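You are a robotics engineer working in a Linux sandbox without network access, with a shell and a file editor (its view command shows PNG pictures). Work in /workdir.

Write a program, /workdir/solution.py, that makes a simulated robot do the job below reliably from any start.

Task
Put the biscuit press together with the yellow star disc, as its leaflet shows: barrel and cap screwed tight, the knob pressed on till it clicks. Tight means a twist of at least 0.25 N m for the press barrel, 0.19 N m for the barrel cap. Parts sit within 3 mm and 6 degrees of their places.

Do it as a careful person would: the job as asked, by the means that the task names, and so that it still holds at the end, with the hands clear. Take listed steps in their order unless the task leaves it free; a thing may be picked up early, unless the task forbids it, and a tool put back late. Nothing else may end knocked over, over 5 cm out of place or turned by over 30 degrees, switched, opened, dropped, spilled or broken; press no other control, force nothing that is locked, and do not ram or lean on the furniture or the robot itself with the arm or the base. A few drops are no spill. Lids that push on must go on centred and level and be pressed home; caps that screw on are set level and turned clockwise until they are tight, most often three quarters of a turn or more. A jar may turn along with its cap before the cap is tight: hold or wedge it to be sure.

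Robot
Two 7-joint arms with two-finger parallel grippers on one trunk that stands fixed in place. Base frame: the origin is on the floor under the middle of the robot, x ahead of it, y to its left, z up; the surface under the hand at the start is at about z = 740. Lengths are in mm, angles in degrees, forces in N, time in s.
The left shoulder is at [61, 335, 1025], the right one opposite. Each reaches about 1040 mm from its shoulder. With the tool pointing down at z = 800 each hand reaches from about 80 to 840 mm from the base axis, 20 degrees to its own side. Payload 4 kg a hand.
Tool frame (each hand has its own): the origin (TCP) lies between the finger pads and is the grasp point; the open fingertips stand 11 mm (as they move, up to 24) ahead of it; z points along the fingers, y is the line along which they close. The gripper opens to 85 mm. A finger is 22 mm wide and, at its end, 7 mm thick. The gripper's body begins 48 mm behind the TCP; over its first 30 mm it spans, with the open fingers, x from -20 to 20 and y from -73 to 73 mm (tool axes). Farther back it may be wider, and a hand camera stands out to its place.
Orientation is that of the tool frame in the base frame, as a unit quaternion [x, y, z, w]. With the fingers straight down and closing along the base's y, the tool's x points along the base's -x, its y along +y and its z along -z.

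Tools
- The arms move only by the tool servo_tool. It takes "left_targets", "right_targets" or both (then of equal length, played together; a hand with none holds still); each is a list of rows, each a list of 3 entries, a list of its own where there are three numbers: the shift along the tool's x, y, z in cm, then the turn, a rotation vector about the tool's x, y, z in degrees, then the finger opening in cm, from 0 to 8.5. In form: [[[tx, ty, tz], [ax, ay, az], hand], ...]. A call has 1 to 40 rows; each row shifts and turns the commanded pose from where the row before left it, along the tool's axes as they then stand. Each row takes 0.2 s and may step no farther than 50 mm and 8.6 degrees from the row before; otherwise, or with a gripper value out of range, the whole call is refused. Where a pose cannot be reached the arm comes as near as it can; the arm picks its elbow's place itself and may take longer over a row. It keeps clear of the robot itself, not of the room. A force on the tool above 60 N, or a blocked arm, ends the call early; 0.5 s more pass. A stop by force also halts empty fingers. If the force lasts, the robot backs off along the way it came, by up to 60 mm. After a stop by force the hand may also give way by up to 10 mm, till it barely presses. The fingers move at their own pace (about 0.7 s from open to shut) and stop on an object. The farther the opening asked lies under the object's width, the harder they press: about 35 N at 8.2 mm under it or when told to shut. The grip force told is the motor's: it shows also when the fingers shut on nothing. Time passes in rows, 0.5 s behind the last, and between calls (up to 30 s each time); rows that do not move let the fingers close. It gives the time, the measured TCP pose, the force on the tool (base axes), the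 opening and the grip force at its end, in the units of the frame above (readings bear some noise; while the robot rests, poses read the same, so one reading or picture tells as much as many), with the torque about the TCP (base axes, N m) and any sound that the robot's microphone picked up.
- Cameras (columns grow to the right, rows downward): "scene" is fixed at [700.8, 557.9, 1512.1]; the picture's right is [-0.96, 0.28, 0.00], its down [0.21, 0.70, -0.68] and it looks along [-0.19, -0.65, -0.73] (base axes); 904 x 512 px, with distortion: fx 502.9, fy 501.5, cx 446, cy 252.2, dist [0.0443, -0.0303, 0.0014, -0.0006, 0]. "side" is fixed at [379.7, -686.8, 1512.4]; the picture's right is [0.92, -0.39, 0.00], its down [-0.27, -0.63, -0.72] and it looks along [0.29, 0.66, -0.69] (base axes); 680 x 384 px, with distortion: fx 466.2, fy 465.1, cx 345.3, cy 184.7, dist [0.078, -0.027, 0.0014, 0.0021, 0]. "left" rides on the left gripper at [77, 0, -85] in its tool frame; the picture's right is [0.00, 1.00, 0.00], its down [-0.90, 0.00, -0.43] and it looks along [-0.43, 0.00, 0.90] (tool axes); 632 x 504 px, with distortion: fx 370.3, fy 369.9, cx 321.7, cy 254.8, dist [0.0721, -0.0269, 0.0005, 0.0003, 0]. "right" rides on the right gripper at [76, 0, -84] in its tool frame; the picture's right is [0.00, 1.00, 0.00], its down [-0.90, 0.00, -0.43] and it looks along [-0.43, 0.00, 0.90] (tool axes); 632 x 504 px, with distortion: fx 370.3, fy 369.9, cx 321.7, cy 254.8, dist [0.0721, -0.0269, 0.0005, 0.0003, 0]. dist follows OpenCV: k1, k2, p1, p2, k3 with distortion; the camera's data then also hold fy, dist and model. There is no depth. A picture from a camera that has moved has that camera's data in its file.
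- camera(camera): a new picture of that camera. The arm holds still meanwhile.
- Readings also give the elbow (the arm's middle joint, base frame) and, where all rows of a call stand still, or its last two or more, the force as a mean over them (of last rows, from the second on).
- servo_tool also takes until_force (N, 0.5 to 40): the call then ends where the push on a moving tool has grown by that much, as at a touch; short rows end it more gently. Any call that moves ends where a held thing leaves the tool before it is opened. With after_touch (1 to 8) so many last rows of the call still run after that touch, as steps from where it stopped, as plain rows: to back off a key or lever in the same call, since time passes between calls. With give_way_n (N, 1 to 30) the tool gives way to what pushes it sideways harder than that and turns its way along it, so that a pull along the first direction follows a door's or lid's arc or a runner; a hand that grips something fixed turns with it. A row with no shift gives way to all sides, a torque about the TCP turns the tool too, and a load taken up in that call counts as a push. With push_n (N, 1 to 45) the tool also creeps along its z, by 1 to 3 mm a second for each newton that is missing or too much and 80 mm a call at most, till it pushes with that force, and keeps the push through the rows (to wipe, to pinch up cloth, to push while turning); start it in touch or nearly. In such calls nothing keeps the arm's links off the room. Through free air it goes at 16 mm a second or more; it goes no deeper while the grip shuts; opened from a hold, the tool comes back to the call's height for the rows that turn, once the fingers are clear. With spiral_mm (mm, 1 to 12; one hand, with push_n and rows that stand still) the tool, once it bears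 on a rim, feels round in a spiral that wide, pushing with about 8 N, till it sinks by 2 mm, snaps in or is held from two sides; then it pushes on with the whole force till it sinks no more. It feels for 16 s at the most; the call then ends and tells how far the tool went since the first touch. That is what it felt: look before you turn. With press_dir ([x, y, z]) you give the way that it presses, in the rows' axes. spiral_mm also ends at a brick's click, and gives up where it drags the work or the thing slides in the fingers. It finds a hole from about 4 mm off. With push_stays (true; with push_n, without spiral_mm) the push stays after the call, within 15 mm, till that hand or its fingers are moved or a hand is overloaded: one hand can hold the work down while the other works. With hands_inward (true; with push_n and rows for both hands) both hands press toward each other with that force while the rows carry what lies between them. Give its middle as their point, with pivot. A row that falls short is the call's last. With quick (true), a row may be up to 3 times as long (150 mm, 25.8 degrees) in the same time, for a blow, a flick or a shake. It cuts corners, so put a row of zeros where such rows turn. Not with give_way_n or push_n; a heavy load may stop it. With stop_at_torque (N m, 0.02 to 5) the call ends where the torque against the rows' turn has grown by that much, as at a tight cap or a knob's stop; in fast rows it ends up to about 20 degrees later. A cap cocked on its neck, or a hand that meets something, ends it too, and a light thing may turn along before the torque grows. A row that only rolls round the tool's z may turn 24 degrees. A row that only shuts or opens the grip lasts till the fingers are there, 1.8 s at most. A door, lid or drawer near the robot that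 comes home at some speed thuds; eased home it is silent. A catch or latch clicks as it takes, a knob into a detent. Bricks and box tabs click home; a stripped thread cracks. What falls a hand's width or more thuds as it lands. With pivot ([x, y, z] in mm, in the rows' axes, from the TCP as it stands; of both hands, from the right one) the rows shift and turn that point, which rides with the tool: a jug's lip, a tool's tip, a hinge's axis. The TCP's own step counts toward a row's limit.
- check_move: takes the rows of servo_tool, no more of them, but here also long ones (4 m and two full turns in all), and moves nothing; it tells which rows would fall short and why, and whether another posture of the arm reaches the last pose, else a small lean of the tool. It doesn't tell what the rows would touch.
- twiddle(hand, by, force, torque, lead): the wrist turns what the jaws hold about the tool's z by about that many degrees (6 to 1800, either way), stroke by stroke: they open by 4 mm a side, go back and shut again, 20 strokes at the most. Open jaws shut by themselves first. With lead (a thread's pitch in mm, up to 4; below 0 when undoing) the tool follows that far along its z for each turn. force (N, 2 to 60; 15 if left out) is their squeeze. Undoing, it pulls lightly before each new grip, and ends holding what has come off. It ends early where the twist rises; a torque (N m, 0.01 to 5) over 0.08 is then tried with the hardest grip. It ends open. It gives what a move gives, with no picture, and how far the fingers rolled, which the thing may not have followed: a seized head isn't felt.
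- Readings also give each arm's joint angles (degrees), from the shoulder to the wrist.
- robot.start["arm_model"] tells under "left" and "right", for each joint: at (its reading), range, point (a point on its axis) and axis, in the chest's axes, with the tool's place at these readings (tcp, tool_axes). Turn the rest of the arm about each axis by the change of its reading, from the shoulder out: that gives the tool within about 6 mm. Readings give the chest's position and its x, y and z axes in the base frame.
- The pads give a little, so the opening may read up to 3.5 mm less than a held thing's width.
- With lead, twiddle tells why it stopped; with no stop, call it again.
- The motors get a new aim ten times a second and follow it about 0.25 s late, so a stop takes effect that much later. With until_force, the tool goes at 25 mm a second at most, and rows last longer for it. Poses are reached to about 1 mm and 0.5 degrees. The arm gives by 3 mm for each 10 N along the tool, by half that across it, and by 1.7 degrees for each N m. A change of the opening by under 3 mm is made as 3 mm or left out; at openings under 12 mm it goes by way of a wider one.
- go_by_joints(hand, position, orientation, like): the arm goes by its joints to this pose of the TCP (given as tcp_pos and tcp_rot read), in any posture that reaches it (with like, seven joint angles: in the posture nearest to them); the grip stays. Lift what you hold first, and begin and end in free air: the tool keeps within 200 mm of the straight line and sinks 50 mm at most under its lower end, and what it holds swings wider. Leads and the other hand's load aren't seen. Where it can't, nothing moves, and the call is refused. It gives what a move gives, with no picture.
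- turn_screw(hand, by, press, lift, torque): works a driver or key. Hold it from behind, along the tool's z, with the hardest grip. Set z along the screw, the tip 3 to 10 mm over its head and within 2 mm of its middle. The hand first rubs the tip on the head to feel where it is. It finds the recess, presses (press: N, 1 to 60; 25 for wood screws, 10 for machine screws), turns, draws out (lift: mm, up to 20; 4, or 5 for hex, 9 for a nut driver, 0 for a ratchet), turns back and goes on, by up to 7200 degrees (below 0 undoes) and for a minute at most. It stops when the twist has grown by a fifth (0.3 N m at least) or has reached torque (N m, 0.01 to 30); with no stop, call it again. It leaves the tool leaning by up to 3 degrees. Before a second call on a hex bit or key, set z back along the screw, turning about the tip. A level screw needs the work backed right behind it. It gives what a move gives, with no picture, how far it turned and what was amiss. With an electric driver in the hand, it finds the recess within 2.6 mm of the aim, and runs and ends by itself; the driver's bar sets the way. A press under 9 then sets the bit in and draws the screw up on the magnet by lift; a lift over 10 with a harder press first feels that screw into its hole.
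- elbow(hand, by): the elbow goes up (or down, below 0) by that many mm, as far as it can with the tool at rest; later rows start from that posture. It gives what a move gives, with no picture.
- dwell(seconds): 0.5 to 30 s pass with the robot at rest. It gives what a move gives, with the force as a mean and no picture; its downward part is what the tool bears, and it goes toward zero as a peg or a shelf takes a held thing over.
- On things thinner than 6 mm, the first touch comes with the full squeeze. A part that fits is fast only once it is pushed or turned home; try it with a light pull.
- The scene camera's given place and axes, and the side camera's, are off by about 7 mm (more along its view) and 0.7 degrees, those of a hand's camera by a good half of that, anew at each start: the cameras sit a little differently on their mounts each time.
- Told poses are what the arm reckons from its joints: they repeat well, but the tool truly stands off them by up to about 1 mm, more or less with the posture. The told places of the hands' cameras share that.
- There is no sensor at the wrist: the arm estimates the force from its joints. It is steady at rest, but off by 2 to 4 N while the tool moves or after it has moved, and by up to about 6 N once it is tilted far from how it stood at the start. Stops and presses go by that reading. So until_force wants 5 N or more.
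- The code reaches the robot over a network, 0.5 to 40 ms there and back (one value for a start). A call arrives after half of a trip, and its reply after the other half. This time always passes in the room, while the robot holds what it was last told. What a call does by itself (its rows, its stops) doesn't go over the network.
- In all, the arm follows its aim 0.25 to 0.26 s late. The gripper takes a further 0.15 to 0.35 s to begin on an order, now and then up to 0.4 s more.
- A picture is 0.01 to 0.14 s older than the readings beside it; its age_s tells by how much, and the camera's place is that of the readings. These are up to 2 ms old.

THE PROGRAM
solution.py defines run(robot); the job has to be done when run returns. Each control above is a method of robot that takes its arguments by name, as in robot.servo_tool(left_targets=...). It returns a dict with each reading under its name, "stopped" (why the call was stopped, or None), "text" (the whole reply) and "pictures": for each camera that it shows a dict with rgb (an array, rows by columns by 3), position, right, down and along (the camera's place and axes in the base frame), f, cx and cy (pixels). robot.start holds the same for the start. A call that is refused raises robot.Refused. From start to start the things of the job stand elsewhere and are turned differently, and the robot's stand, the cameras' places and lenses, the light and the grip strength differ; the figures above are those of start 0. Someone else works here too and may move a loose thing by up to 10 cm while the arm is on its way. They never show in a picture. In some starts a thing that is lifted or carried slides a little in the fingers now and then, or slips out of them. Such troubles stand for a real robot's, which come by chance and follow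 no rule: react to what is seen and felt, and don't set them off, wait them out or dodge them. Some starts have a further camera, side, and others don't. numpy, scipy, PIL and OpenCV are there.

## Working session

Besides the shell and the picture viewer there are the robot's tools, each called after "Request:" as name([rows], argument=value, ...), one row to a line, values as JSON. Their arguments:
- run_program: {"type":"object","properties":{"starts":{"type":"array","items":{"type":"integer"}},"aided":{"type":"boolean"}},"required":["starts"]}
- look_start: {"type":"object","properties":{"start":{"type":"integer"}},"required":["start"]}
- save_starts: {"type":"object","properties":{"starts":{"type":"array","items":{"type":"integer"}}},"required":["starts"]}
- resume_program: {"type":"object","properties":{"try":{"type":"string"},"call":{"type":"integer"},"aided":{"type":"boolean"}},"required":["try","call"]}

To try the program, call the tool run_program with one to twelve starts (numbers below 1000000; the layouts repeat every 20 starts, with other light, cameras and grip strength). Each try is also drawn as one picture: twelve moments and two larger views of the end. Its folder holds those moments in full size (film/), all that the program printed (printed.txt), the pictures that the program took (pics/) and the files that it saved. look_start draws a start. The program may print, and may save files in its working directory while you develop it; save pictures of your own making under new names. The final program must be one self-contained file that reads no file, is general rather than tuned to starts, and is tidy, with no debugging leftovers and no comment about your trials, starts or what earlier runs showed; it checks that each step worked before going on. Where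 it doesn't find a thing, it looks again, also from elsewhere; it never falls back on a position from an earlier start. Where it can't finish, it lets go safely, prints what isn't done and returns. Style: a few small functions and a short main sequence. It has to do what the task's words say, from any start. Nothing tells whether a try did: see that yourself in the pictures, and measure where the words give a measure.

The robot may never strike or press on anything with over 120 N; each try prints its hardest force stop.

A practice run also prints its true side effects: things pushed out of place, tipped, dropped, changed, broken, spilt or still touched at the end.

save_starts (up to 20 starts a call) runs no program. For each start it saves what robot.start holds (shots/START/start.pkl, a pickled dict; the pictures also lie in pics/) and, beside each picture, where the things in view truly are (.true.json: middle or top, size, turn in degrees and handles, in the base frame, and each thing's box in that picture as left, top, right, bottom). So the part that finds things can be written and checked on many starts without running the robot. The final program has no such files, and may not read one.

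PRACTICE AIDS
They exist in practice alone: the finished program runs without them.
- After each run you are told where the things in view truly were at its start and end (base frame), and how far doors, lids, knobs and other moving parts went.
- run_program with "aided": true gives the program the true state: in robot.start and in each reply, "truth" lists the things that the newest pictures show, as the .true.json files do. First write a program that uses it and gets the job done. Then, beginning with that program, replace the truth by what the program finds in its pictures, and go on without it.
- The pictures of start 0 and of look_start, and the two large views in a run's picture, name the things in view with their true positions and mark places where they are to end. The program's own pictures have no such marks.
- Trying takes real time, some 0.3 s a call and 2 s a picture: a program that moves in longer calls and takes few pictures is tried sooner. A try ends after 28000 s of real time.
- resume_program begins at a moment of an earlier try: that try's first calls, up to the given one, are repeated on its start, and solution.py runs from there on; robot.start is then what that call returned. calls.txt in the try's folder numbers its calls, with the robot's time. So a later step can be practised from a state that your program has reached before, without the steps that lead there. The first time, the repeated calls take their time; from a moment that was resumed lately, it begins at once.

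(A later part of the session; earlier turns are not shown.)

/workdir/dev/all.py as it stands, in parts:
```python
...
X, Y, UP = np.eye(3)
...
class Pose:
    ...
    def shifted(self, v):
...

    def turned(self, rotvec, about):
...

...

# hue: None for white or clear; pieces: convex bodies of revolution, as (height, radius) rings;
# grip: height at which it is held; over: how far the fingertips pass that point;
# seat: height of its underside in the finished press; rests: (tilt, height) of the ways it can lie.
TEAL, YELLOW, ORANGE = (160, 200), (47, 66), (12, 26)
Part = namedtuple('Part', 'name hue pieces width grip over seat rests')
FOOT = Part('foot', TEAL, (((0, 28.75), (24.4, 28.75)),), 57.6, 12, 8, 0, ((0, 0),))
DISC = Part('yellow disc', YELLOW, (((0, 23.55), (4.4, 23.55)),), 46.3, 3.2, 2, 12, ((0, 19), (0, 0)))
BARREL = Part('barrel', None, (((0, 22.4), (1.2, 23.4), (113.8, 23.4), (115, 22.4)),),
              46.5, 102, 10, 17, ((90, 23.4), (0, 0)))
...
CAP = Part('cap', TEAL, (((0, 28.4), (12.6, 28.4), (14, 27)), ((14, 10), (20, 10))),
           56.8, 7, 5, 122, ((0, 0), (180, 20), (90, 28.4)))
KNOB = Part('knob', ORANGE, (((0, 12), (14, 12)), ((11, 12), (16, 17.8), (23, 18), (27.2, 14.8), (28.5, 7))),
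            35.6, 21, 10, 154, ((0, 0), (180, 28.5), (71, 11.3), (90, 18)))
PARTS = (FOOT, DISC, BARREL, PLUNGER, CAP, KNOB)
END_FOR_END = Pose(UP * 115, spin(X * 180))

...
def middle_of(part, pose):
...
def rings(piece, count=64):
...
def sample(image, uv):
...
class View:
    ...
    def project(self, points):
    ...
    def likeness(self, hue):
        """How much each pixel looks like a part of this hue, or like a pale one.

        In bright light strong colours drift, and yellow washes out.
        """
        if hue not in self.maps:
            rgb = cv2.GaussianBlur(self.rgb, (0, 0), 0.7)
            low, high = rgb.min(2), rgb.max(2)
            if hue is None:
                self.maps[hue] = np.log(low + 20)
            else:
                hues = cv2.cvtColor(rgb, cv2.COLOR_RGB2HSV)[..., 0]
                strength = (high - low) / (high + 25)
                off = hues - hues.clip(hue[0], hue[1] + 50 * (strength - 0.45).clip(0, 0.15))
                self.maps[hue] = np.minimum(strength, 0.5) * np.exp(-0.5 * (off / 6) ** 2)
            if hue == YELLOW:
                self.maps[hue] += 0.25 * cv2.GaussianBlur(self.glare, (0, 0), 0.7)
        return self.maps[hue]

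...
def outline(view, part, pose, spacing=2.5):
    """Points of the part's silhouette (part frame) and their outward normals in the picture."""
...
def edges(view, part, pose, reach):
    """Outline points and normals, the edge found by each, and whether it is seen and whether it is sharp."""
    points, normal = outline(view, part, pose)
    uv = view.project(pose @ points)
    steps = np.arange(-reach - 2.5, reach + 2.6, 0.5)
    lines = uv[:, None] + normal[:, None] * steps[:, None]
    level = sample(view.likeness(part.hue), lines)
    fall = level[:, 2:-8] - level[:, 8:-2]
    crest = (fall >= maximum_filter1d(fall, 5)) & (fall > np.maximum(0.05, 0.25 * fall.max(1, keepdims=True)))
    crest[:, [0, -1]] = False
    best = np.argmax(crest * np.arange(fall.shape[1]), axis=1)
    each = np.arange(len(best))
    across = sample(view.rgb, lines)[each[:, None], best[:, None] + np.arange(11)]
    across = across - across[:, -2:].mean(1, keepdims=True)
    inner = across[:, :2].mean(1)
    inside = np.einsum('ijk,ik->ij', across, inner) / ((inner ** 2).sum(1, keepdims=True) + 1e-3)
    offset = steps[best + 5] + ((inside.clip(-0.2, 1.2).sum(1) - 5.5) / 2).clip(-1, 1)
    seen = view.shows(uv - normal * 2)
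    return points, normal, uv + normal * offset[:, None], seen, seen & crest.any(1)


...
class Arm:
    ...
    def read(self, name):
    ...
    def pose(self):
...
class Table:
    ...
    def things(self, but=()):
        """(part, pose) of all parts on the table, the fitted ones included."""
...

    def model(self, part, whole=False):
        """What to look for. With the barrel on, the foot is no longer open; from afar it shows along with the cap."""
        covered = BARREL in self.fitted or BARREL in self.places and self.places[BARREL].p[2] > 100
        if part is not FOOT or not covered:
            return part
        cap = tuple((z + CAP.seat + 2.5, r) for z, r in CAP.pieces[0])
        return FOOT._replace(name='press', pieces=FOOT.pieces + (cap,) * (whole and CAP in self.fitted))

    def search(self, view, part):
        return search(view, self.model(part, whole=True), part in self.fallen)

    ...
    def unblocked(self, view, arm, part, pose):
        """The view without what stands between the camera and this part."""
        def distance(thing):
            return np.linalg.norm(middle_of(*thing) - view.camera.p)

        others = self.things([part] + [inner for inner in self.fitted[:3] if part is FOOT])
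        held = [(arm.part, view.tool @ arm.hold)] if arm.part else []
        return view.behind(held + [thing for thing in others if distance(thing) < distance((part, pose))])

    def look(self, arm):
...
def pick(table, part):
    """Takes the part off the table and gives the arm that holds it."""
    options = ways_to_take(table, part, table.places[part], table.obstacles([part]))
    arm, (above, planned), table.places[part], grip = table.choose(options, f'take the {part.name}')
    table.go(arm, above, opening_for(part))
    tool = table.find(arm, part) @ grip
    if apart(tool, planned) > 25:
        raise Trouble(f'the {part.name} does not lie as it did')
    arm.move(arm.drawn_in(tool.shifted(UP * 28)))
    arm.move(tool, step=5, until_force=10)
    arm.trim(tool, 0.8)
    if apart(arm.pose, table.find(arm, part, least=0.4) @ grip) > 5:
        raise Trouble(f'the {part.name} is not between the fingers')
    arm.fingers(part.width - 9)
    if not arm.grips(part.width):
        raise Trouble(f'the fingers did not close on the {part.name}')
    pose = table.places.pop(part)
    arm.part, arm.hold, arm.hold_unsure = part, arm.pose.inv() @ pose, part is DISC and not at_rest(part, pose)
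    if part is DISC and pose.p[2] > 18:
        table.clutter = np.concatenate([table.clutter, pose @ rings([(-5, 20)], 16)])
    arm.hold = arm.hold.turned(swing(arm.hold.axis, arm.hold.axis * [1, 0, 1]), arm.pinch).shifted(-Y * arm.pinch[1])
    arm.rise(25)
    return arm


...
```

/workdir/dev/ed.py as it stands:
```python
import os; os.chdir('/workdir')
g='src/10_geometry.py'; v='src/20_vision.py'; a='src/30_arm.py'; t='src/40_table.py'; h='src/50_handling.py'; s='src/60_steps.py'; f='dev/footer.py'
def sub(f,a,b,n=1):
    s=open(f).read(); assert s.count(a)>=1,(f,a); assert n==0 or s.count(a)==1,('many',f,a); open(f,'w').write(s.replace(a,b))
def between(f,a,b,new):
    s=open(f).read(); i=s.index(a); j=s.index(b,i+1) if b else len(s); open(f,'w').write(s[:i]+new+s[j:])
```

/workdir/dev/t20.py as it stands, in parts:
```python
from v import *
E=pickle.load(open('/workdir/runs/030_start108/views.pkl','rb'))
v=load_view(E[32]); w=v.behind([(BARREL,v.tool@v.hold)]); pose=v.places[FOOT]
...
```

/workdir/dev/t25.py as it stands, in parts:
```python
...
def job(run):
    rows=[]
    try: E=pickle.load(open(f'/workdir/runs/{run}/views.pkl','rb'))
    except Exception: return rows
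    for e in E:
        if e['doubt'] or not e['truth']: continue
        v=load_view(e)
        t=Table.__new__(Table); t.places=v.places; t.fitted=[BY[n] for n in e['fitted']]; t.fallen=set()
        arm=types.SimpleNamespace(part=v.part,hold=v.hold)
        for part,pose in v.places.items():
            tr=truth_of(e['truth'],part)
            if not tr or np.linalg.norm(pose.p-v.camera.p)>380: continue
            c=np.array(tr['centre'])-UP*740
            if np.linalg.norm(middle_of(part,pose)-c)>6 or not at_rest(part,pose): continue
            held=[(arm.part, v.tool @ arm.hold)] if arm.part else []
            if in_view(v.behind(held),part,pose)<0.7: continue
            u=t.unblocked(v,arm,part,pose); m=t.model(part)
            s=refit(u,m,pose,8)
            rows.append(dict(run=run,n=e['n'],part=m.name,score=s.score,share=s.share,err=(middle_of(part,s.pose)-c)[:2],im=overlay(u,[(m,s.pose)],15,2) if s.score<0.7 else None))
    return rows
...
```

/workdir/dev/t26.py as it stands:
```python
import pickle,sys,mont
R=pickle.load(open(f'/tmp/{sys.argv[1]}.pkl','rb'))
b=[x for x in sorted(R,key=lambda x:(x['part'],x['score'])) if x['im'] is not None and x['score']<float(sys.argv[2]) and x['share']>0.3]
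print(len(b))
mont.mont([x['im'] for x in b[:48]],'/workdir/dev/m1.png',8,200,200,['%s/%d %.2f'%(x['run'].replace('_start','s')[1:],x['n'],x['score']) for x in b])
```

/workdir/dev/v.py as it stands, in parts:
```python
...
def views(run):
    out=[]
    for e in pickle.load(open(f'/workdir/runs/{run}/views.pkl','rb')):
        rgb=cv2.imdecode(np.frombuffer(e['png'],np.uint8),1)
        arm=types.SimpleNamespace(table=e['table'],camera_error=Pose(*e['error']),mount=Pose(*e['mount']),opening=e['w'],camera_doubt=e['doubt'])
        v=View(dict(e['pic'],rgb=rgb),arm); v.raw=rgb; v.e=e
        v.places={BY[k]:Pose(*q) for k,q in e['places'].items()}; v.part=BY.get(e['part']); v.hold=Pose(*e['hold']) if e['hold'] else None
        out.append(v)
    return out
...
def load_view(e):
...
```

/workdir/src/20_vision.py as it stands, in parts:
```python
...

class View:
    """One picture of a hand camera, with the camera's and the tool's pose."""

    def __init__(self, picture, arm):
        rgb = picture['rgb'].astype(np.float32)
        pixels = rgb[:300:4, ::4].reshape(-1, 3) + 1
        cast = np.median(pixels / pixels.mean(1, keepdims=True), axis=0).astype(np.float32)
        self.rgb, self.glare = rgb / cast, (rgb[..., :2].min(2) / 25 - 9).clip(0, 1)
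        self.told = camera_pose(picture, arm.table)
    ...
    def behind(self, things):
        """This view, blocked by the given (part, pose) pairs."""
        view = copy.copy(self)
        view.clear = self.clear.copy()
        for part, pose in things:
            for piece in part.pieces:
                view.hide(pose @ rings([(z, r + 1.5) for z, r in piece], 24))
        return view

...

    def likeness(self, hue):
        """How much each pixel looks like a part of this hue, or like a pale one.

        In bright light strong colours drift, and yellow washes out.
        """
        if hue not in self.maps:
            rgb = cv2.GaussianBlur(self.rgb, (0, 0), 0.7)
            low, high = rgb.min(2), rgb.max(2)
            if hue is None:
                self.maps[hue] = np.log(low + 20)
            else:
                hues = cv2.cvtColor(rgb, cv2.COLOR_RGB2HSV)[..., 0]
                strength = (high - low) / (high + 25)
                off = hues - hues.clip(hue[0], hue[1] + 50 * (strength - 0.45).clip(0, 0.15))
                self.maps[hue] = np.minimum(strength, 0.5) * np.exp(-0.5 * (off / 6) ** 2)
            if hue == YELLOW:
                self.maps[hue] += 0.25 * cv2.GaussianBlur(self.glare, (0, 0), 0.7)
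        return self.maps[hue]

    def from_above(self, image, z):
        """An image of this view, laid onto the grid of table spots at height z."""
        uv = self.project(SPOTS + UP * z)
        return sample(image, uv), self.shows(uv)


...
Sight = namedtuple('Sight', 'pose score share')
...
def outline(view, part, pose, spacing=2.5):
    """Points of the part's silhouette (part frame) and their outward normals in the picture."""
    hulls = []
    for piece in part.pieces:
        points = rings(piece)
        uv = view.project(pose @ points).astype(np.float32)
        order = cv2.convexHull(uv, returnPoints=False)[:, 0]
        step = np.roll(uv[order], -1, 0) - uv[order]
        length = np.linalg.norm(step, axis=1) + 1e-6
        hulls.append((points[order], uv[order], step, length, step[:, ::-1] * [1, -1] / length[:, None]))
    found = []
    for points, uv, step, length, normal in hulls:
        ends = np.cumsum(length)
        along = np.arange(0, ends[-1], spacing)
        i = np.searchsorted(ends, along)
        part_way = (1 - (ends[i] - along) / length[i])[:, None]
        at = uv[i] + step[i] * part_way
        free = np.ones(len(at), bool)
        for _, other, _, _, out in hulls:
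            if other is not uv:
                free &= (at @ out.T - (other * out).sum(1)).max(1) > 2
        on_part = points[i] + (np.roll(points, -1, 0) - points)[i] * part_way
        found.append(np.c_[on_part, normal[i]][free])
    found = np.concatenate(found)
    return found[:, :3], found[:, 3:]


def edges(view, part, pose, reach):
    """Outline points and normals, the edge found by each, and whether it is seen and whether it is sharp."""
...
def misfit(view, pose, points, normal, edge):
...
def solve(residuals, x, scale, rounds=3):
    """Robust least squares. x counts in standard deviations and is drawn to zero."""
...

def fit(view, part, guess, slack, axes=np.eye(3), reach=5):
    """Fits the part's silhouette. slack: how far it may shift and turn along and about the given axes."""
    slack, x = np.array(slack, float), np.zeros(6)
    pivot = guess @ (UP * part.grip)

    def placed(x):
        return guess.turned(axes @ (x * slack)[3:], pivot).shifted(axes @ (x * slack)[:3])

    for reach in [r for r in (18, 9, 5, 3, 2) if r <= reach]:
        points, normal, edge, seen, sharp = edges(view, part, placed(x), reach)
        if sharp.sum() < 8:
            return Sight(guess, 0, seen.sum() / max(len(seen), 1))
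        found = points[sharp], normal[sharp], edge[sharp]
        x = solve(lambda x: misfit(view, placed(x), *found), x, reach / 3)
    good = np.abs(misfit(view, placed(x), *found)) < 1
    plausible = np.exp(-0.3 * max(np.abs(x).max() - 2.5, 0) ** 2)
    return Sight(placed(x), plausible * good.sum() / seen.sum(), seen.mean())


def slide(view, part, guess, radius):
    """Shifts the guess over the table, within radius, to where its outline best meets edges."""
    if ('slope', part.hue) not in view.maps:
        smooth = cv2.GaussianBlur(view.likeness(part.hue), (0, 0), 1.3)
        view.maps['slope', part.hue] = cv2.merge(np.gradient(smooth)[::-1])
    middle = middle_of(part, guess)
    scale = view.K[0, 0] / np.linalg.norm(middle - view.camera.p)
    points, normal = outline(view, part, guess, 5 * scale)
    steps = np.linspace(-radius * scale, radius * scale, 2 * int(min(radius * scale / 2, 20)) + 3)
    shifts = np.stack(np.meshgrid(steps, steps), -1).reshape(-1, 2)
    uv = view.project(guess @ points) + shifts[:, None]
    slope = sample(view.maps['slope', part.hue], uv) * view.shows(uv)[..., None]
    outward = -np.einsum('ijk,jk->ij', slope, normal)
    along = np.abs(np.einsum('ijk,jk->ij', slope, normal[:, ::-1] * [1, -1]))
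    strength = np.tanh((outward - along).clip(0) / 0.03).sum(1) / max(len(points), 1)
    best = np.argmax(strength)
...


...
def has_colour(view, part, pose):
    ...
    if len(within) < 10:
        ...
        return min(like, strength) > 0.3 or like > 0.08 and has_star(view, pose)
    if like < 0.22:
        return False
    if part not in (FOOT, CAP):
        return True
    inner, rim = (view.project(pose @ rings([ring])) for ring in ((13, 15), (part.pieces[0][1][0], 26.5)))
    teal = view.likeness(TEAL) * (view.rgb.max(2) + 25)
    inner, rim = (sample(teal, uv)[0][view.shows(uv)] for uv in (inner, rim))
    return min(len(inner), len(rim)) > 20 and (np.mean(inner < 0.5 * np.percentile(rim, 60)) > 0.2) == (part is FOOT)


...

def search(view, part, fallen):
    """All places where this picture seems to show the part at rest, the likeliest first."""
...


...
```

```bash
cd /workdir/dev; export OMP_NUM_THREADS=1 OPENBLAS_NUM_THREADS=1
python3 - <<'E'
from ed import *
sub(v,"/ 2).clip(-1, 1)","/ 2).clip(-2, 1)")
E
echo A; python3 t25.py cA; python3 t27.py | grep "knob\|300 400"
python3 - <<'E'
from ed import *
sub(v,"steps = np.arange(-reach - 2.5, reach + 2.6, 0.5)","steps = np.arange(-reach - 3.5, reach + 2.6, 0.5)")
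sub(v,"fall = level[:, 2:-8] - level[:, 8:-2]","fall = level[:, 4:-8] - level[:, 10:-2]")
sub(v,"best[:, None] + np.arange(11)]","best[:, None] + np.arange(13)]")
sub(v,"offset = steps[best + 5] + ((inside.clip(-0.2, 1.2).sum(1) - 5.5) / 2)","offset = steps[best + 7] + ((inside.clip(-0.2, 1.2).sum(1) - 7.5) / 2)")
E
echo B; python3 t25.py cB; python3 t27.py | grep "knob\|300 400"
```

```text
A
barrel       n   81 <.3   0 <.6   1 <.7   2 <.8   4 mean 0.954 err [1.14 2.21 3.27]
cap          n  123 <.3   0 <.6   0 <.7   0 <.8   1 mean 0.976 err [1.33 1.95 3.58]
foot         n  139 <.3   5 <.6   8 <.7   8 <.8   9 mean 0.935 err [1.04 1.91 2.36]
knob         n  140 <.3   6 <.6  24 <.7  31 <.8  45 mean 0.789 err [1.53 3.17 4.35]
plunger      n   65 <.3   0 <.6   1 <.7   4 <.8  12 mean 0.859 err [1.3  2.6  3.92]
press        n  225 <.3   2 <.6   4 <.7  22 <.8  45 mean 0.883 err [1.21 1.96 2.48]
yellow disc  n   45 <.3   0 <.6   0 <.7   0 <.8   7 mean 0.886 err [1.28 1.72 2.  ]
knob 80 150 14 mm [-0.08  0.02  0.06] px [-0.24  0.06  0.17]
knob 150 220 18 mm [0.06 0.16 0.26] px [0.13 0.34 0.54]
knob 220 300 28 mm [0.01 0.21 0.38] px [0.01 0.29 0.5 ]
knob 300 400 98 mm [0.09 0.39 0.91] px [0.1  0.43 0.92]
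cap 300 400 74 mm [-0.29 -0.02  0.32] px [-0.27 -0.02  0.32]
foot 300 400 7 mm [-0.04  0.04  0.24] px [-0.04  0.04  0.23]
yellow disc 300 400 2 mm [-0.04 -0.01  0.02] px [-0.03 -0.01  0.02]
B
barrel       n   81 <.3   0 <.6   1 <.7   2 <.8   5 mean 0.938 err [1.17 2.23 3.42]
cap          n  123 <.3   0 <.6   0 <.7   0 <.8   2 mean 0.943 err [1.33 2.28 4.57]
foot         n  139 <.3   5 <.6   8 <.7   8 <.8  14 mean 0.914 err [1.08 1.93 2.85]
knob         n  140 <.3  12 <.6  38 <.7  48 <.8  77 mean 0.707 err [1.4  2.32 3.32]
plunger      n   65 <.3   0 <.6   2 <.7   4 <.8  17 mean 0.845 err [1.37 2.75 4.22]
press        n  225 <.3   2 <.6   7 <.7  25 <.8  68 mean 0.851 err [1.27 2.02 2.76]
yellow disc  n   45 <.3   1 <.6   6 <.7  13 <.8  29 mean 0.746 err [1.49 2.21 2.41]
knob 80 150 4 mm [-0.12 -0.1  -0.07] px [-0.38 -0.28 -0.18]
knob 150 220 3 mm [-0.01  0.05  0.06] px [-0.02  0.12  0.13]
knob 220 300 18 mm [-0.18  0.01  0.17] px [-0.24  0.01  0.22]
knob 300 400 46 mm [-0.08  0.06  0.18] px [-0.08  0.07  0.2 ]
cap 300 400 66 mm [-0.7  -0.21 -0.01] px [-0.66 -0.23 -0.01]
foot 300 400 6 mm [-0.25 -0.21  0.03] px [-0.25 -0.2   0.03]
```

```bash
cd /workdir/dev; export OMP_NUM_THREADS=1 OPENBLAS_NUM_THREADS=1
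python3 - <<'E'
from ed import *
sub(v,"steps = np.arange(-reach - 3.5, reach + 2.6, 0.5)","steps = np.arange(-reach - 2.5, reach + 2.6, 0.5)")
sub(v,"fall = level[:, 4:-8] - level[:, 10:-2]","fall = level[:, 2:-8] - level[:, 8:-2]")
sub(v,"best[:, None] + np.arange(13)]","best[:, None] + np.arange(11)]")
sub(v,"offset = steps[best + 7] + ((inside.clip(-0.2, 1.2).sum(1) - 7.5) / 2).clip(-2, 1)","""bleeding = 0.5 if part.hue == ORANGE else 0
    offset = steps[best + 5] + ((inside.clip(-0.2, 1.2).sum(1) - 5.5) / 2).clip(-1, 1) - bleeding""")
sub(t,"""        others = self.things([part] + [inner for inner in self.fitted[:3] if part is FOOT])
        held = [(arm.part, view.tool @ arm.hold)] if arm.part else []
""","""        others = self.things([part] + [inner for inner in self.fitted[:3] if part is FOOT])
        held = [(arm.part, view.tool @ arm.hold)] if arm.part else []
        held += [(TUBE, pose)] * (self.model(part) is not part)
""")
sub(g,"END_FOR_END =","TUBE = BARREL._replace(pieces=(((27, 21), (132, 22.5)),))    # as much of the barrel as stands over the foot\nEND_FOR_END =")
E
python3 t25.py cC; python3 t27.py | grep "knob"
python3 - <<'E'
from ed import *
sub(v,"self.maps[hue] = np.minimum(strength, 0.5) *","self.maps[hue] = np.minimum(strength * (1 + (hue == TEAL) * (low / 50 - 2).clip(0, 2)), 0.5) *")
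E
echo boost;  python3 t25.py cD
```

```text
barrel       n   81 <.3   0 <.6   1 <.7   2 <.8   4 mean 0.954 err [1.14 2.21 3.27]
cap          n  123 <.3   0 <.6   0 <.7   0 <.8   1 mean 0.977 err [1.33 1.95 3.6 ]
foot         n  139 <.3   5 <.6   8 <.7   8 <.8   9 mean 0.936 err [1.06 1.91 2.35]
knob         n  140 <.3   8 <.6  28 <.7  36 <.8  57 mean 0.757 err [1.46 2.37 3.47]
plunger      n   65 <.3   0 <.6   1 <.7   4 <.8  12 mean 0.859 err [1.3  2.6  3.91]
press        n  223 <.3   0 <.6   1 <.7   1 <.8   3 mean 0.979 err [1.22 2.01 2.56]
yellow disc  n   45 <.3   0 <.6   0 <.7   0 <.8   0 mean 0.946 err [1.11 1.61 1.81]
knob 80 150 10 mm [-0.21 -0.12 -0.07] px [-0.62 -0.34 -0.2 ]
knob 150 220 13 mm [-0.04  0.03  0.25] px [-0.08  0.07  0.49]
knob 220 300 20 mm [-0.26 -0.04  0.22] px [-0.33 -0.05  0.29]
knob 300 400 85 mm [-0.18  0.09  0.81] px [-0.2   0.08  0.79]
boost
barrel       n   81 <.3   0 <.6   1 <.7   2 <.8   4 mean 0.954 err [1.14 2.21 3.27]
cap          n  123 <.3   0 <.6   0 <.7   0 <.8   1 mean 0.977 err [1.33 1.92 3.33]
foot         n  139 <.3   5 <.6   5 <.7   5 <.8   5 mean 0.956 err [1.08 1.87 2.3 ]
knob         n  140 <.3   8 <.6  28 <.7  36 <.8  57 mean 0.757 err [1.46 2.37 3.47]
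plunger      n   65 <.3   0 <.6   1 <.7   4 <.8  12 mean 0.859 err [1.3  2.6  3.91]
press        n  223 <.3   0 <.6   0 <.7   0 <.8   2 mean 0.981 err [1.2  2.01 2.57]
yellow disc  n   45 <.3   0 <.6   0 <.7   0 <.8   0 mean 0.946 err [1.11 1.61 1.81]
```

```bash
cd /workdir/dev; export OMP_NUM_THREADS=1 OPENBLAS_NUM_THREADS=1
python3 - <<'E'
from ed import *
between(v,"def fit(view","def slide",'''def fit(view, part, guess, slack, axes=np.eye(3), reach=5):
    """Fits the part's silhouette, which blur may swell a little. slack: how far it may shift and turn along and about the axes."""
    slack, x = np.array([*slack, 0.3]), np.zeros(7)
    pivot = guess @ (UP * part.grip)

    def placed(x):
        return guess.turned(axes @ (x * slack)[3:6], pivot).shifted(axes @ (x * slack)[:3])

    def residuals(x):
        return misfit(view, placed(x), points[sharp], normal[sharp], edge[sharp]) + x[6] * slack[6]

    for reach in [r for r in (18, 9, 5, 3, 2) if r <= reach]:
        points, normal, edge, seen, sharp = edges(view, part, placed(x), reach)
        if sharp.sum() < 8:
            return Sight(guess, 0, seen.sum() / max(len(seen), 1))
        x = solve(residuals, x, reach / 3)
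    plausible = np.exp(-0.3 * max(np.abs(x).max() - 2.5, 0) ** 2)
    return Sight(placed(x), plausible * np.sum(np.abs(residuals(x)) < 1) / seen.sum(), seen.mean())


''')
E
python3 t25.py cE;  python3 t26.py cE 0.7
sed -i 's/bleeding = 0.5 if/bleeding = 0.3 if/' ../src/20_vision.py; python3 t25.py cF | grep knob;  sed -i 's/bleeding = 0.3 if/bleeding = 0.0 if/' ../src/20_vision.py; python3 t25.py cG | grep knob
```

```text
barrel       n   81 <.3   0 <.6   1 <.7   2 <.8   3 mean 0.961 err [1.15 2.25 3.43]
cap          n  123 <.3   0 <.6   0 <.7   0 <.8   1 mean 0.975 err [1.36 2.06 3.63]
foot         n  139 <.3   5 <.6   5 <.7   5 <.8   5 mean 0.953 err [1.07 1.99 2.59]
knob         n  140 <.3  19 <.6  34 <.7  42 <.8  62 mean 0.711 err [1.43 2.49 3.6 ]
plunger      n   65 <.3   0 <.6   3 <.7   4 <.8  16 mean 0.851 err [1.4  2.4  4.02]
press        n  223 <.3   0 <.6   0 <.7   1 <.8   5 mean 0.973 err [1.23 1.98 2.76]
yellow disc  n   45 <.3   0 <.6   0 <.7   0 <.8   0 mean 0.951 err [1.03 1.55 1.7 ]
54
knob         n  140 <.3  17 <.6  33 <.7  39 <.8  59 mean 0.735 err [1.51 2.61 3.63]
knob         n  140 <.3  13 <.6  30 <.7  37 <.8  49 mean 0.762 err [1.62 2.76 3.7 ]
```

View /workdir/dev/m1.png

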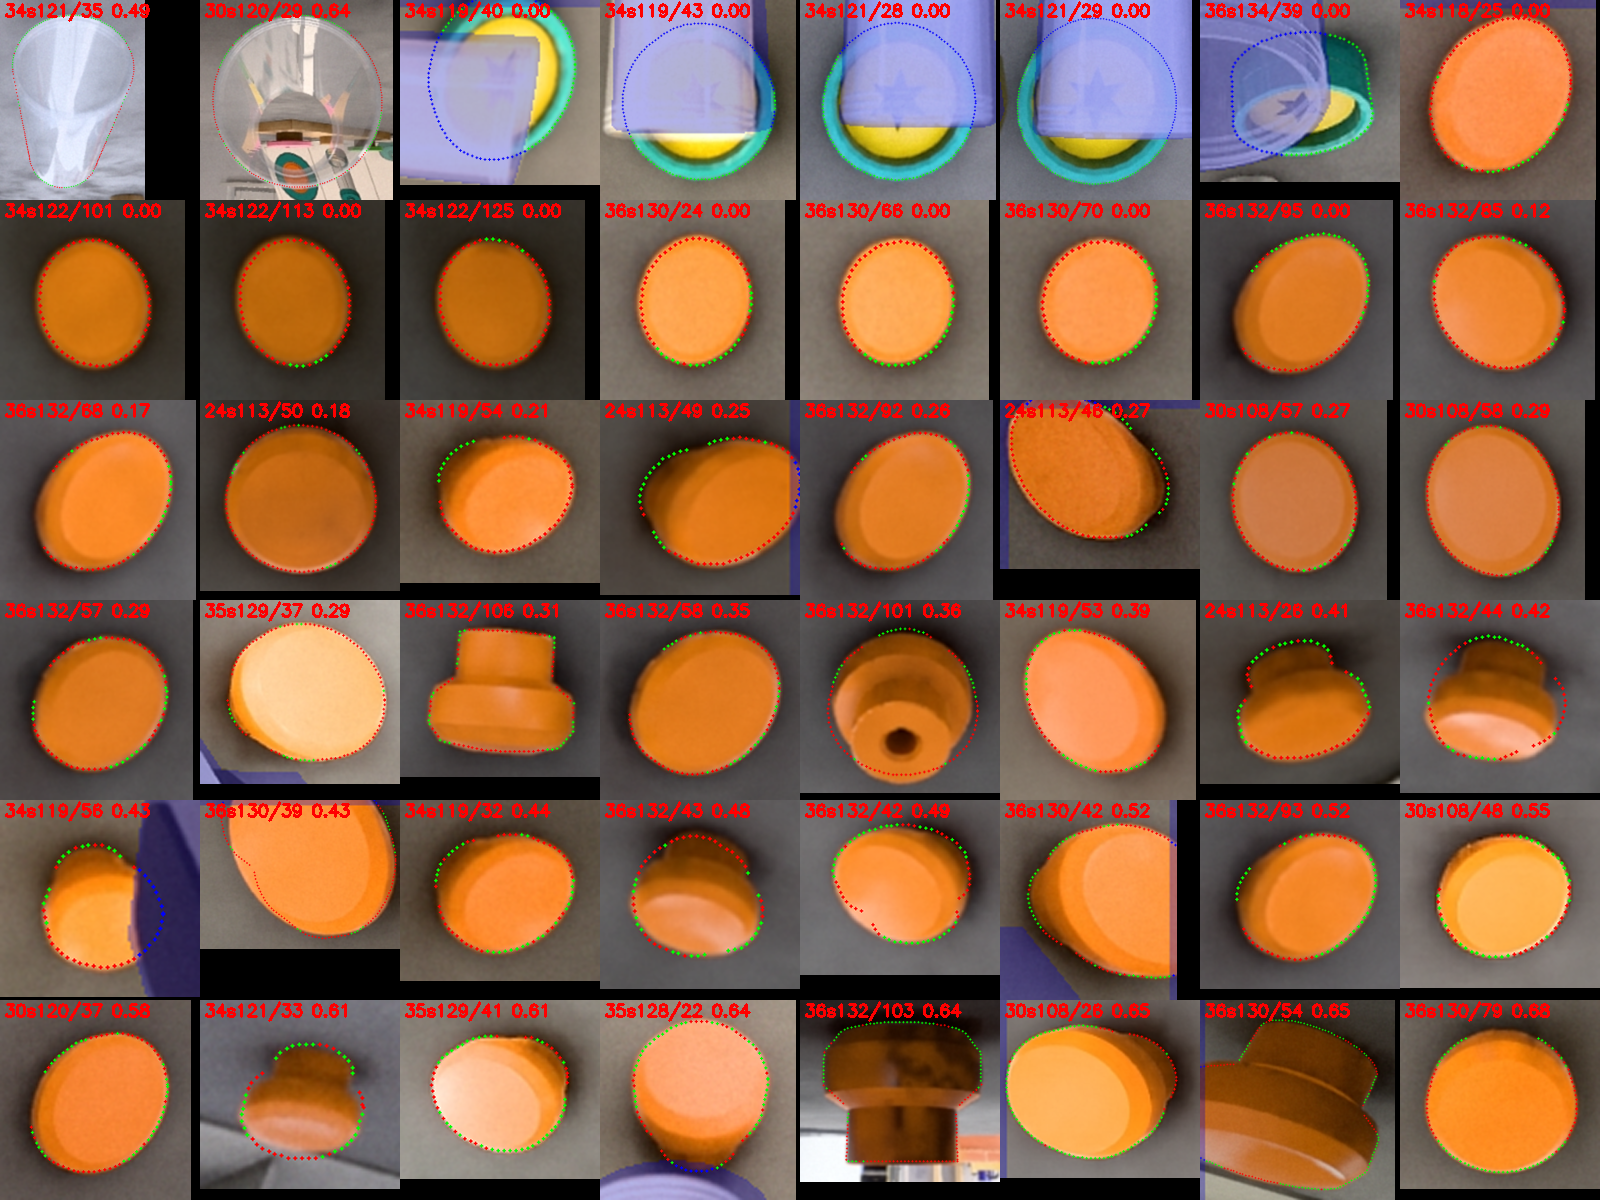

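```bash
cd /workdir/dev; export OMP_NUM_THREADS=1 OPENBLAS_NUM_THREADS=1
python3 - <<'E'
from v import *
for run,n in (('036_start130',66),('034_start122',101),('034_start118',25),('030_start108',57)):
    e=pickle.load(open(f'/workdir/runs/{run}/views.pkl','rb'))[n]; v=load_view(e); p=v.places[KNOB]
    s=fit(v,KNOB,p,[10,10,25,0,0,0]); way=middle_of(KNOB,s.pose)-v.camera.p; q=s.pose.shifted(way*(0-s.pose.p[2])/way[2])
    pts,nm=outline(v,KNOB,q); uv=v.project(q@pts); st=np.arange(-4,4.1,.5)
    L=uv[:,None]+nm[:,None]*st[:,None]
    print(run,n,s.score,s.pose.p); print(' R',sample(v.rgb,L).mean(0)[:,0].round()); print(' lk',sample(v.likeness(ORANGE),L).mean(0).round(2))
    P,N,E,se,sh=edges(v,KNOB,q,3); print(' mis',np.percentile(misfit(v,q,P[sh],N[sh],E[sh]),[5,25,50,75,95]), sh.mean())
    s=fit(v,KNOB,q,[10,10,.8,0,0,0]); print(' ',s.score,s.pose.p)
E
```

```text
036_start130 66 1.0 [ 697.04 -166.31   14.28]
 R [239. 239. 238. 238. 238. 237. 232. 218. 192. 159. 130. 110. 101.  97.  96.  97.  98.]
 lk [0.5  0.5  0.5  0.5  0.5  0.5  0.5  0.5  0.5  0.49 0.44 0.37 0.28 0.21 0.15 0.11 0.09]
 mis [-1.5 -1.  -1.  -1.  -1. ] 1.0
  0 [ 697.65 -167.12    0.  ]
034_start122 101 1.0 [ 734.96 -210.61   25.06]
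 R [200. 197. 194. 191. 187. 180. 170. 155. 134. 111.  87.  68.  56.  49.  46.  46.  46.]
 lk [0.5  0.5  0.5  0.5  0.5  0.5  0.5  0.5  0.5  0.5  0.5  0.48 0.42 0.33 0.25 0.19 0.15]
 mis [-1.5 -1.5 -1.5 -1.5 -1.5] 0.3103448275862069
  0 [ 735.34 -208.27    0.  ]
034_start118 25 1.0 [510.48  65.52   8.05]
 R [232. 232. 231. 229. 226. 220. 208. 190. 167. 140. 116.  98.  88.  83.  81.  80.  81.]
 lk [0.5  0.5  0.5  0.5  0.5  0.5  0.5  0.5  0.49 0.48 0.45 0.4  0.34 0.28 0.22 0.19 0.16]
 mis [-1.5 -1.5 -1.  -1.  -0.5] 1.0
  0.12643678160919541 [513.06  65.61   0.16]
030_start108 57 1.0 [722.3  -78.62   7.64]
 R [193. 192. 191. 190. 189. 186. 178. 163. 140. 112.  88.  72.  65.  63.  62.  63.  64.]
 lk [0.5  0.5  0.5  0.5  0.5  0.5  0.5  0.5  0.49 0.47 0.42 0.35 0.27 0.19 0.14 0.1  0.09]
 mis [-1.  -1.  -1.  -1.  -0.5] 1.0
  0.3466666666666667 [723.54 -79.03   0.28]
```

```bash
cd /workdir/dev; export OMP_NUM_THREADS=1 OPENBLAS_NUM_THREADS=1
python3 - <<'E'
from ed import *
sub(v,"    bleeding = 0.0 if part.hue == ORANGE else 0\n","")
sub(v,".clip(-1, 1) - bleeding",".clip(-1, 1)")
sub(v,"""            if hue == YELLOW:
""","""            if hue == ORANGE:
                self.maps[hue] *= (2 * (high - low) / (cv2.dilate(high - low, np.ones((7, 7))) + 1)).clip(0, 1)
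            if hue == YELLOW:
""")
E
sed -i "s/        for part,pose in v.places.items():/        for part,pose in v.places.items():\n            if sys.argv[2:] and part.name not in sys.argv[2:]: continue/" t25.py
for k in 2 1.5 1.2; do sed -i "s/\*= ([0-9.]* \* (high - low)/*= ($k * (high - low)/" ../src/20_vision.py; echo $k; python3 t25.py cH$k knob; done; python3 t26.py cH1.5 0.8
```

```text
2
knob         n  140 <.3   0 <.6   5 <.7   8 <.8  12 mean 0.944 err [1.39 2.61 3.44]
1.5
knob         n  140 <.3   0 <.6   4 <.7   6 <.8   7 mean 0.959 err [1.31 2.34 3.36]
1.2
knob         n  140 <.3   0 <.6   4 <.7   6 <.8   6 mean 0.957 err [1.34 2.32 3.42]
6
```

View /workdir/dev/m1.png

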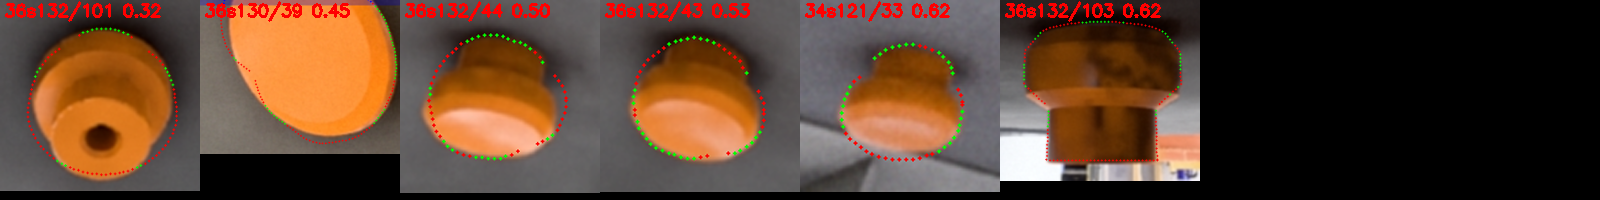

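```bash
cd /workdir/dev; export OMP_NUM_THREADS=1 OPENBLAS_NUM_THREADS=1
sed -i "s/\*= ([0-9.]* \* (high - low)/*= (1.5 * (high - low)/" ../src/20_vision.py
echo swell; python3 t25.py cI; sed -i 's/\*slack, 0.3\]/*slack, 0.0]/' ../src/20_vision.py; echo noswell; python3 t25.py cJ; sed -i 's/if hue == ORANGE:/if hue:/' ../src/20_vision.py; echo noswell allhues;  python3 t25.py cK;  sed -i 's/\*slack, 0.0\]/*slack, 0.3]/' ../src/20_vision.py; echo swell allhues;  python3 t25.py cL
```

```text
swell
barrel       n   81 <.3   0 <.6   1 <.7   2 <.8   3 mean 0.961 err [1.15 2.25 3.43]
cap          n  123 <.3   0 <.6   0 <.7   0 <.8   1 mean 0.975 err [1.36 2.06 3.63]
foot         n  139 <.3   5 <.6   5 <.7   5 <.8   5 mean 0.953 err [1.07 1.99 2.59]
knob         n  140 <.3   0 <.6   4 <.7   6 <.8   7 mean 0.959 err [1.31 2.34 3.36]
plunger      n   65 <.3   0 <.6   3 <.7   4 <.8  16 mean 0.851 err [1.4  2.4  4.02]
press        n  223 <.3   0 <.6   0 <.7   1 <.8   5 mean 0.973 err [1.23 1.98 2.76]
yellow disc  n   45 <.3   0 <.6   0 <.7   0 <.8   0 mean 0.951 err [1.03 1.55 1.7 ]
noswell
barrel       n   81 <.3   0 <.6   1 <.7   2 <.8   4 mean 0.954 err [1.14 2.21 3.27]
cap          n  123 <.3   0 <.6   0 <.7   0 <.8   1 mean 0.977 err [1.33 1.92 3.33]
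foot         n  139 <.3   5 <.6   5 <.7   5 <.8   5 mean 0.956 err [1.08 1.87 2.3 ]
knob         n  140 <.3   1 <.6   4 <.7   6 <.8   7 mean 0.959 err [1.37 2.3  3.34]
plunger      n   65 <.3   0 <.6   1 <.7   4 <.8  12 mean 0.859 err [1.3  2.6  3.91]
press        n  223 <.3   0 <.6   0 <.7   0 <.8   2 mean 0.981 err [1.2  2.01 2.57]
yellow disc  n   45 <.3   0 <.6   0 <.7   0 <.8   0 mean 0.946 err [1.11 1.61 1.81]
noswell allhues
barrel       n   81 <.3   0 <.6   1 <.7   2 <.8   4 mean 0.954 err [1.14 2.21 3.27]
cap          n  123 <.3   0 <.6   0 <.7   0 <.8   1 mean 0.961 err [1.35 2.09 4.42]
foot         n  139 <.3   5 <.6   5 <.7   5 <.8   5 mean 0.948 err [1.04 1.94 2.47]
knob         n  140 <.3   1 <.6   4 <.7   6 <.8   7 mean 0.959 err [1.37 2.3  3.34]
plunger      n   65 <.3   0 <.6   1 <.7   4 <.8  12 mean 0.859 err [1.3  2.6  3.91]
press        n  223 <.3   0 <.6   0 <.7   0 <.8   3 mean 0.948 err [1.24 2.03 2.69]
yellow disc  n   45 <.3   0 <.6   0 <.7   0 <.8   0 mean 0.963 err [1.3  1.92 2.11]
swell allhues
barrel       n   81 <.3   0 <.6   1 <.7   2 <.8   3 mean 0.961 err [1.15 2.25 3.43]
cap          n  123 <.3   0 <.6   0 <.7   0 <.8   1 mean 0.965 err [1.38 2.18 4.05]
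foot         n  139 <.3   5 <.6   5 <.7   5 <.8   5 mean 0.947 err [1.12 2.1  2.84]
knob         n  140 <.3   0 <.6   4 <.7   6 <.8   7 mean 0.959 err [1.31 2.34 3.36]
plunger      n   65 <.3   0 <.6   3 <.7   4 <.8  16 mean 0.851 err [1.4  2.4  4.02]
press        n  223 <.3   0 <.6   0 <.7   0 <.8   2 mean 0.949 err [1.25 2.02 2.92]
yellow disc  n   45 <.3   0 <.6   0 <.7   0 <.8   0 mean 0.967 err [1.26 1.67 1.89]
```

```bash
cd /workdir/dev; export OMP_NUM_THREADS=1 OPENBLAS_NUM_THREADS=1
python3 - <<'E'
from ed import *
old=open('/tmp/src_037/20_vision.py').read()
between(v,"def fit(view","def slide",old[old.index("def fit(view"):old.index("def slide")])
between(v,"    def likeness","    def from_above",'''    def likeness(self, hue):
        """How much each pixel looks like a part of this hue, or like a pale one."""
        if hue not in self.maps:
            rgb = cv2.GaussianBlur(self.rgb, (0, 0), 0.7)
            self.maps[hue] = np.log(rgb.min(2) + 20) if hue is None else tint(rgb, self.glare, hue)
        return self.maps[hue]

''')
sub(v,"class View:",'''def tint(rgb, glare, hue):
    """How strongly each pixel shows the hue. In bright light strong colours drift, teal pales and yellow washes out."""
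    hues, low, high = cv2.cvtColor(rgb, cv2.COLOR_RGB2HSV)[..., 0], rgb.min(2), rgb.max(2)
    strength = (high - low) / (high + 25)
    off = hues - hues.clip(hue[0], hue[1] + 50 * (strength - 0.45).clip(0, 0.15))
    if hue == TEAL:
        strength *= (low / 50 - 1).clip(1, 3)
    level = np.minimum(strength, 0.5) * np.exp(-0.5 * (off / 6) ** 2)
    if hue == ORANGE:  # it bleeds into the dark around it
        level *= (1.5 * (high - low) / (cv2.dilate(high - low, np.ones((7, 7))) + 1)).clip(0, 1)
    return level + 0.25 * cv2.GaussianBlur(glare, (0, 0), 0.7) * (hue == YELLOW)


class View:''')
sub(t,"        held += [(TUBE, pose)] * (self.model(part) is not part)\n","")
sub(g,"TUBE = BARREL._replace(pieces=(((27, 21), (132, 22.5)),))    # as much of the barrel as stands over the foot\n","")
between(g,"# hue: None","DISC = Part",'''# hue: None for white or clear; pieces: convex bodies of revolution, as (height, radius) rings;
# grip: height at which it is held; over: how far the fingertips pass that point;
# seat: height of its underside in the finished press; rests: (tilt, height) of the ways it can lie;
# hollow: whether one looks into it, which tells foot from cap; veil: clear pieces that may hide its outline.
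TEAL, YELLOW, ORANGE = (160, 200), (47, 66), (12, 26)
Part = namedtuple('Part', 'name hue pieces width grip over seat rests hollow veil', defaults=(None, ()))
FOOT = Part('foot', TEAL, (((0, 28.75), (24.4, 28.75)),), 57.6, 12, 8, 0, ((0, 0),), True)
''')
sub(g,"((0, 0), (180, 20), (90, 28.4)))","((0, 0), (180, 20), (90, 28.4)), False)")
sub(v,"    for piece in part.pieces:\n        points = rings(piece)","    for piece in part.pieces + part.veil:\n        points = rings(piece)")
sub(v,"    for points, uv, step, length, normal in hulls:","    for points, uv, step, length, normal in hulls[:len(part.pieces)]:")
sub(v,"""        for _, other, _, _, out in hulls:
            if other is not uv:
                free &= (at @ out.T - (other * out).sum(1)).max(1) > 2
""","""        for k, (_, other, _, _, out) in enumerate(hulls):
            if other is not uv:
                shines_through = (k >= len(part.pieces)) & (np.arange(len(at)) % 4 == 0)
                free &= shines_through | ((at @ out.T - (other * out).sum(1)).max(1) > 2)
""")
sub(v,"""    if like < 0.22:
        return False
    if part not in (FOOT, CAP):
        return True
""","""    if like < 0.22 or part.hollow is None:
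        return like > 0.22
""")
sub(v,"== (part is FOOT)","== part.hollow")
between(t,"    def model","    def search",'''    def model(self, part, whole=False):
        """What to look for. The barrel veils the foot that it stands in; from afar the foot shows along with the cap."""
        covered = BARREL in self.fitted or BARREL in self.places and self.places[BARREL].p[2] > 100
        if part is not FOOT or not covered:
            return part
        foot = FOOT._replace(veil=(((27, 22), (132, 23.4)),))
        cap = tuple((z + CAP.seat + 2.5, r) for z, r in CAP.pieces[0])
        return foot._replace(pieces=FOOT.pieces + (cap,) * whole, hollow=None) if CAP in self.fitted else foot

''')
sub(h,"    pose = table.places.pop(part)\n","    pose = table.places.pop(part)\n    table.fallen.discard(part)\n")
E
sed -i "s/part=m.name,/part='press' if m.veil else m.name,/" t25.py; python3 t25.py cM; python3 t26.py cM 0.75
```

```text
barrel       n   81 <.3   0 <.6   1 <.7   2 <.8   4 mean 0.954 err [1.14 2.21 3.27]
cap          n  123 <.3   0 <.6   0 <.7   0 <.8   1 mean 0.977 err [1.33 1.92 3.33]
foot         n  139 <.3   5 <.6   5 <.7   5 <.8   5 mean 0.956 err [1.08 1.87 2.3 ]
knob         n  140 <.3   1 <.6   4 <.7   6 <.8   7 mean 0.959 err [1.37 2.3  3.34]
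plunger      n   65 <.3   0 <.6   1 <.7   4 <.8  12 mean 0.859 err [1.3  2.6  3.91]
press        n  225 <.3  20 <.6  20 <.7  20 <.8  21 mean 0.874 err [1.2  1.95 2.47]
yellow disc  n   45 <.3   0 <.6   0 <.7   0 <.8   0 mean 0.946 err [1.11 1.61 1.81]
37
```

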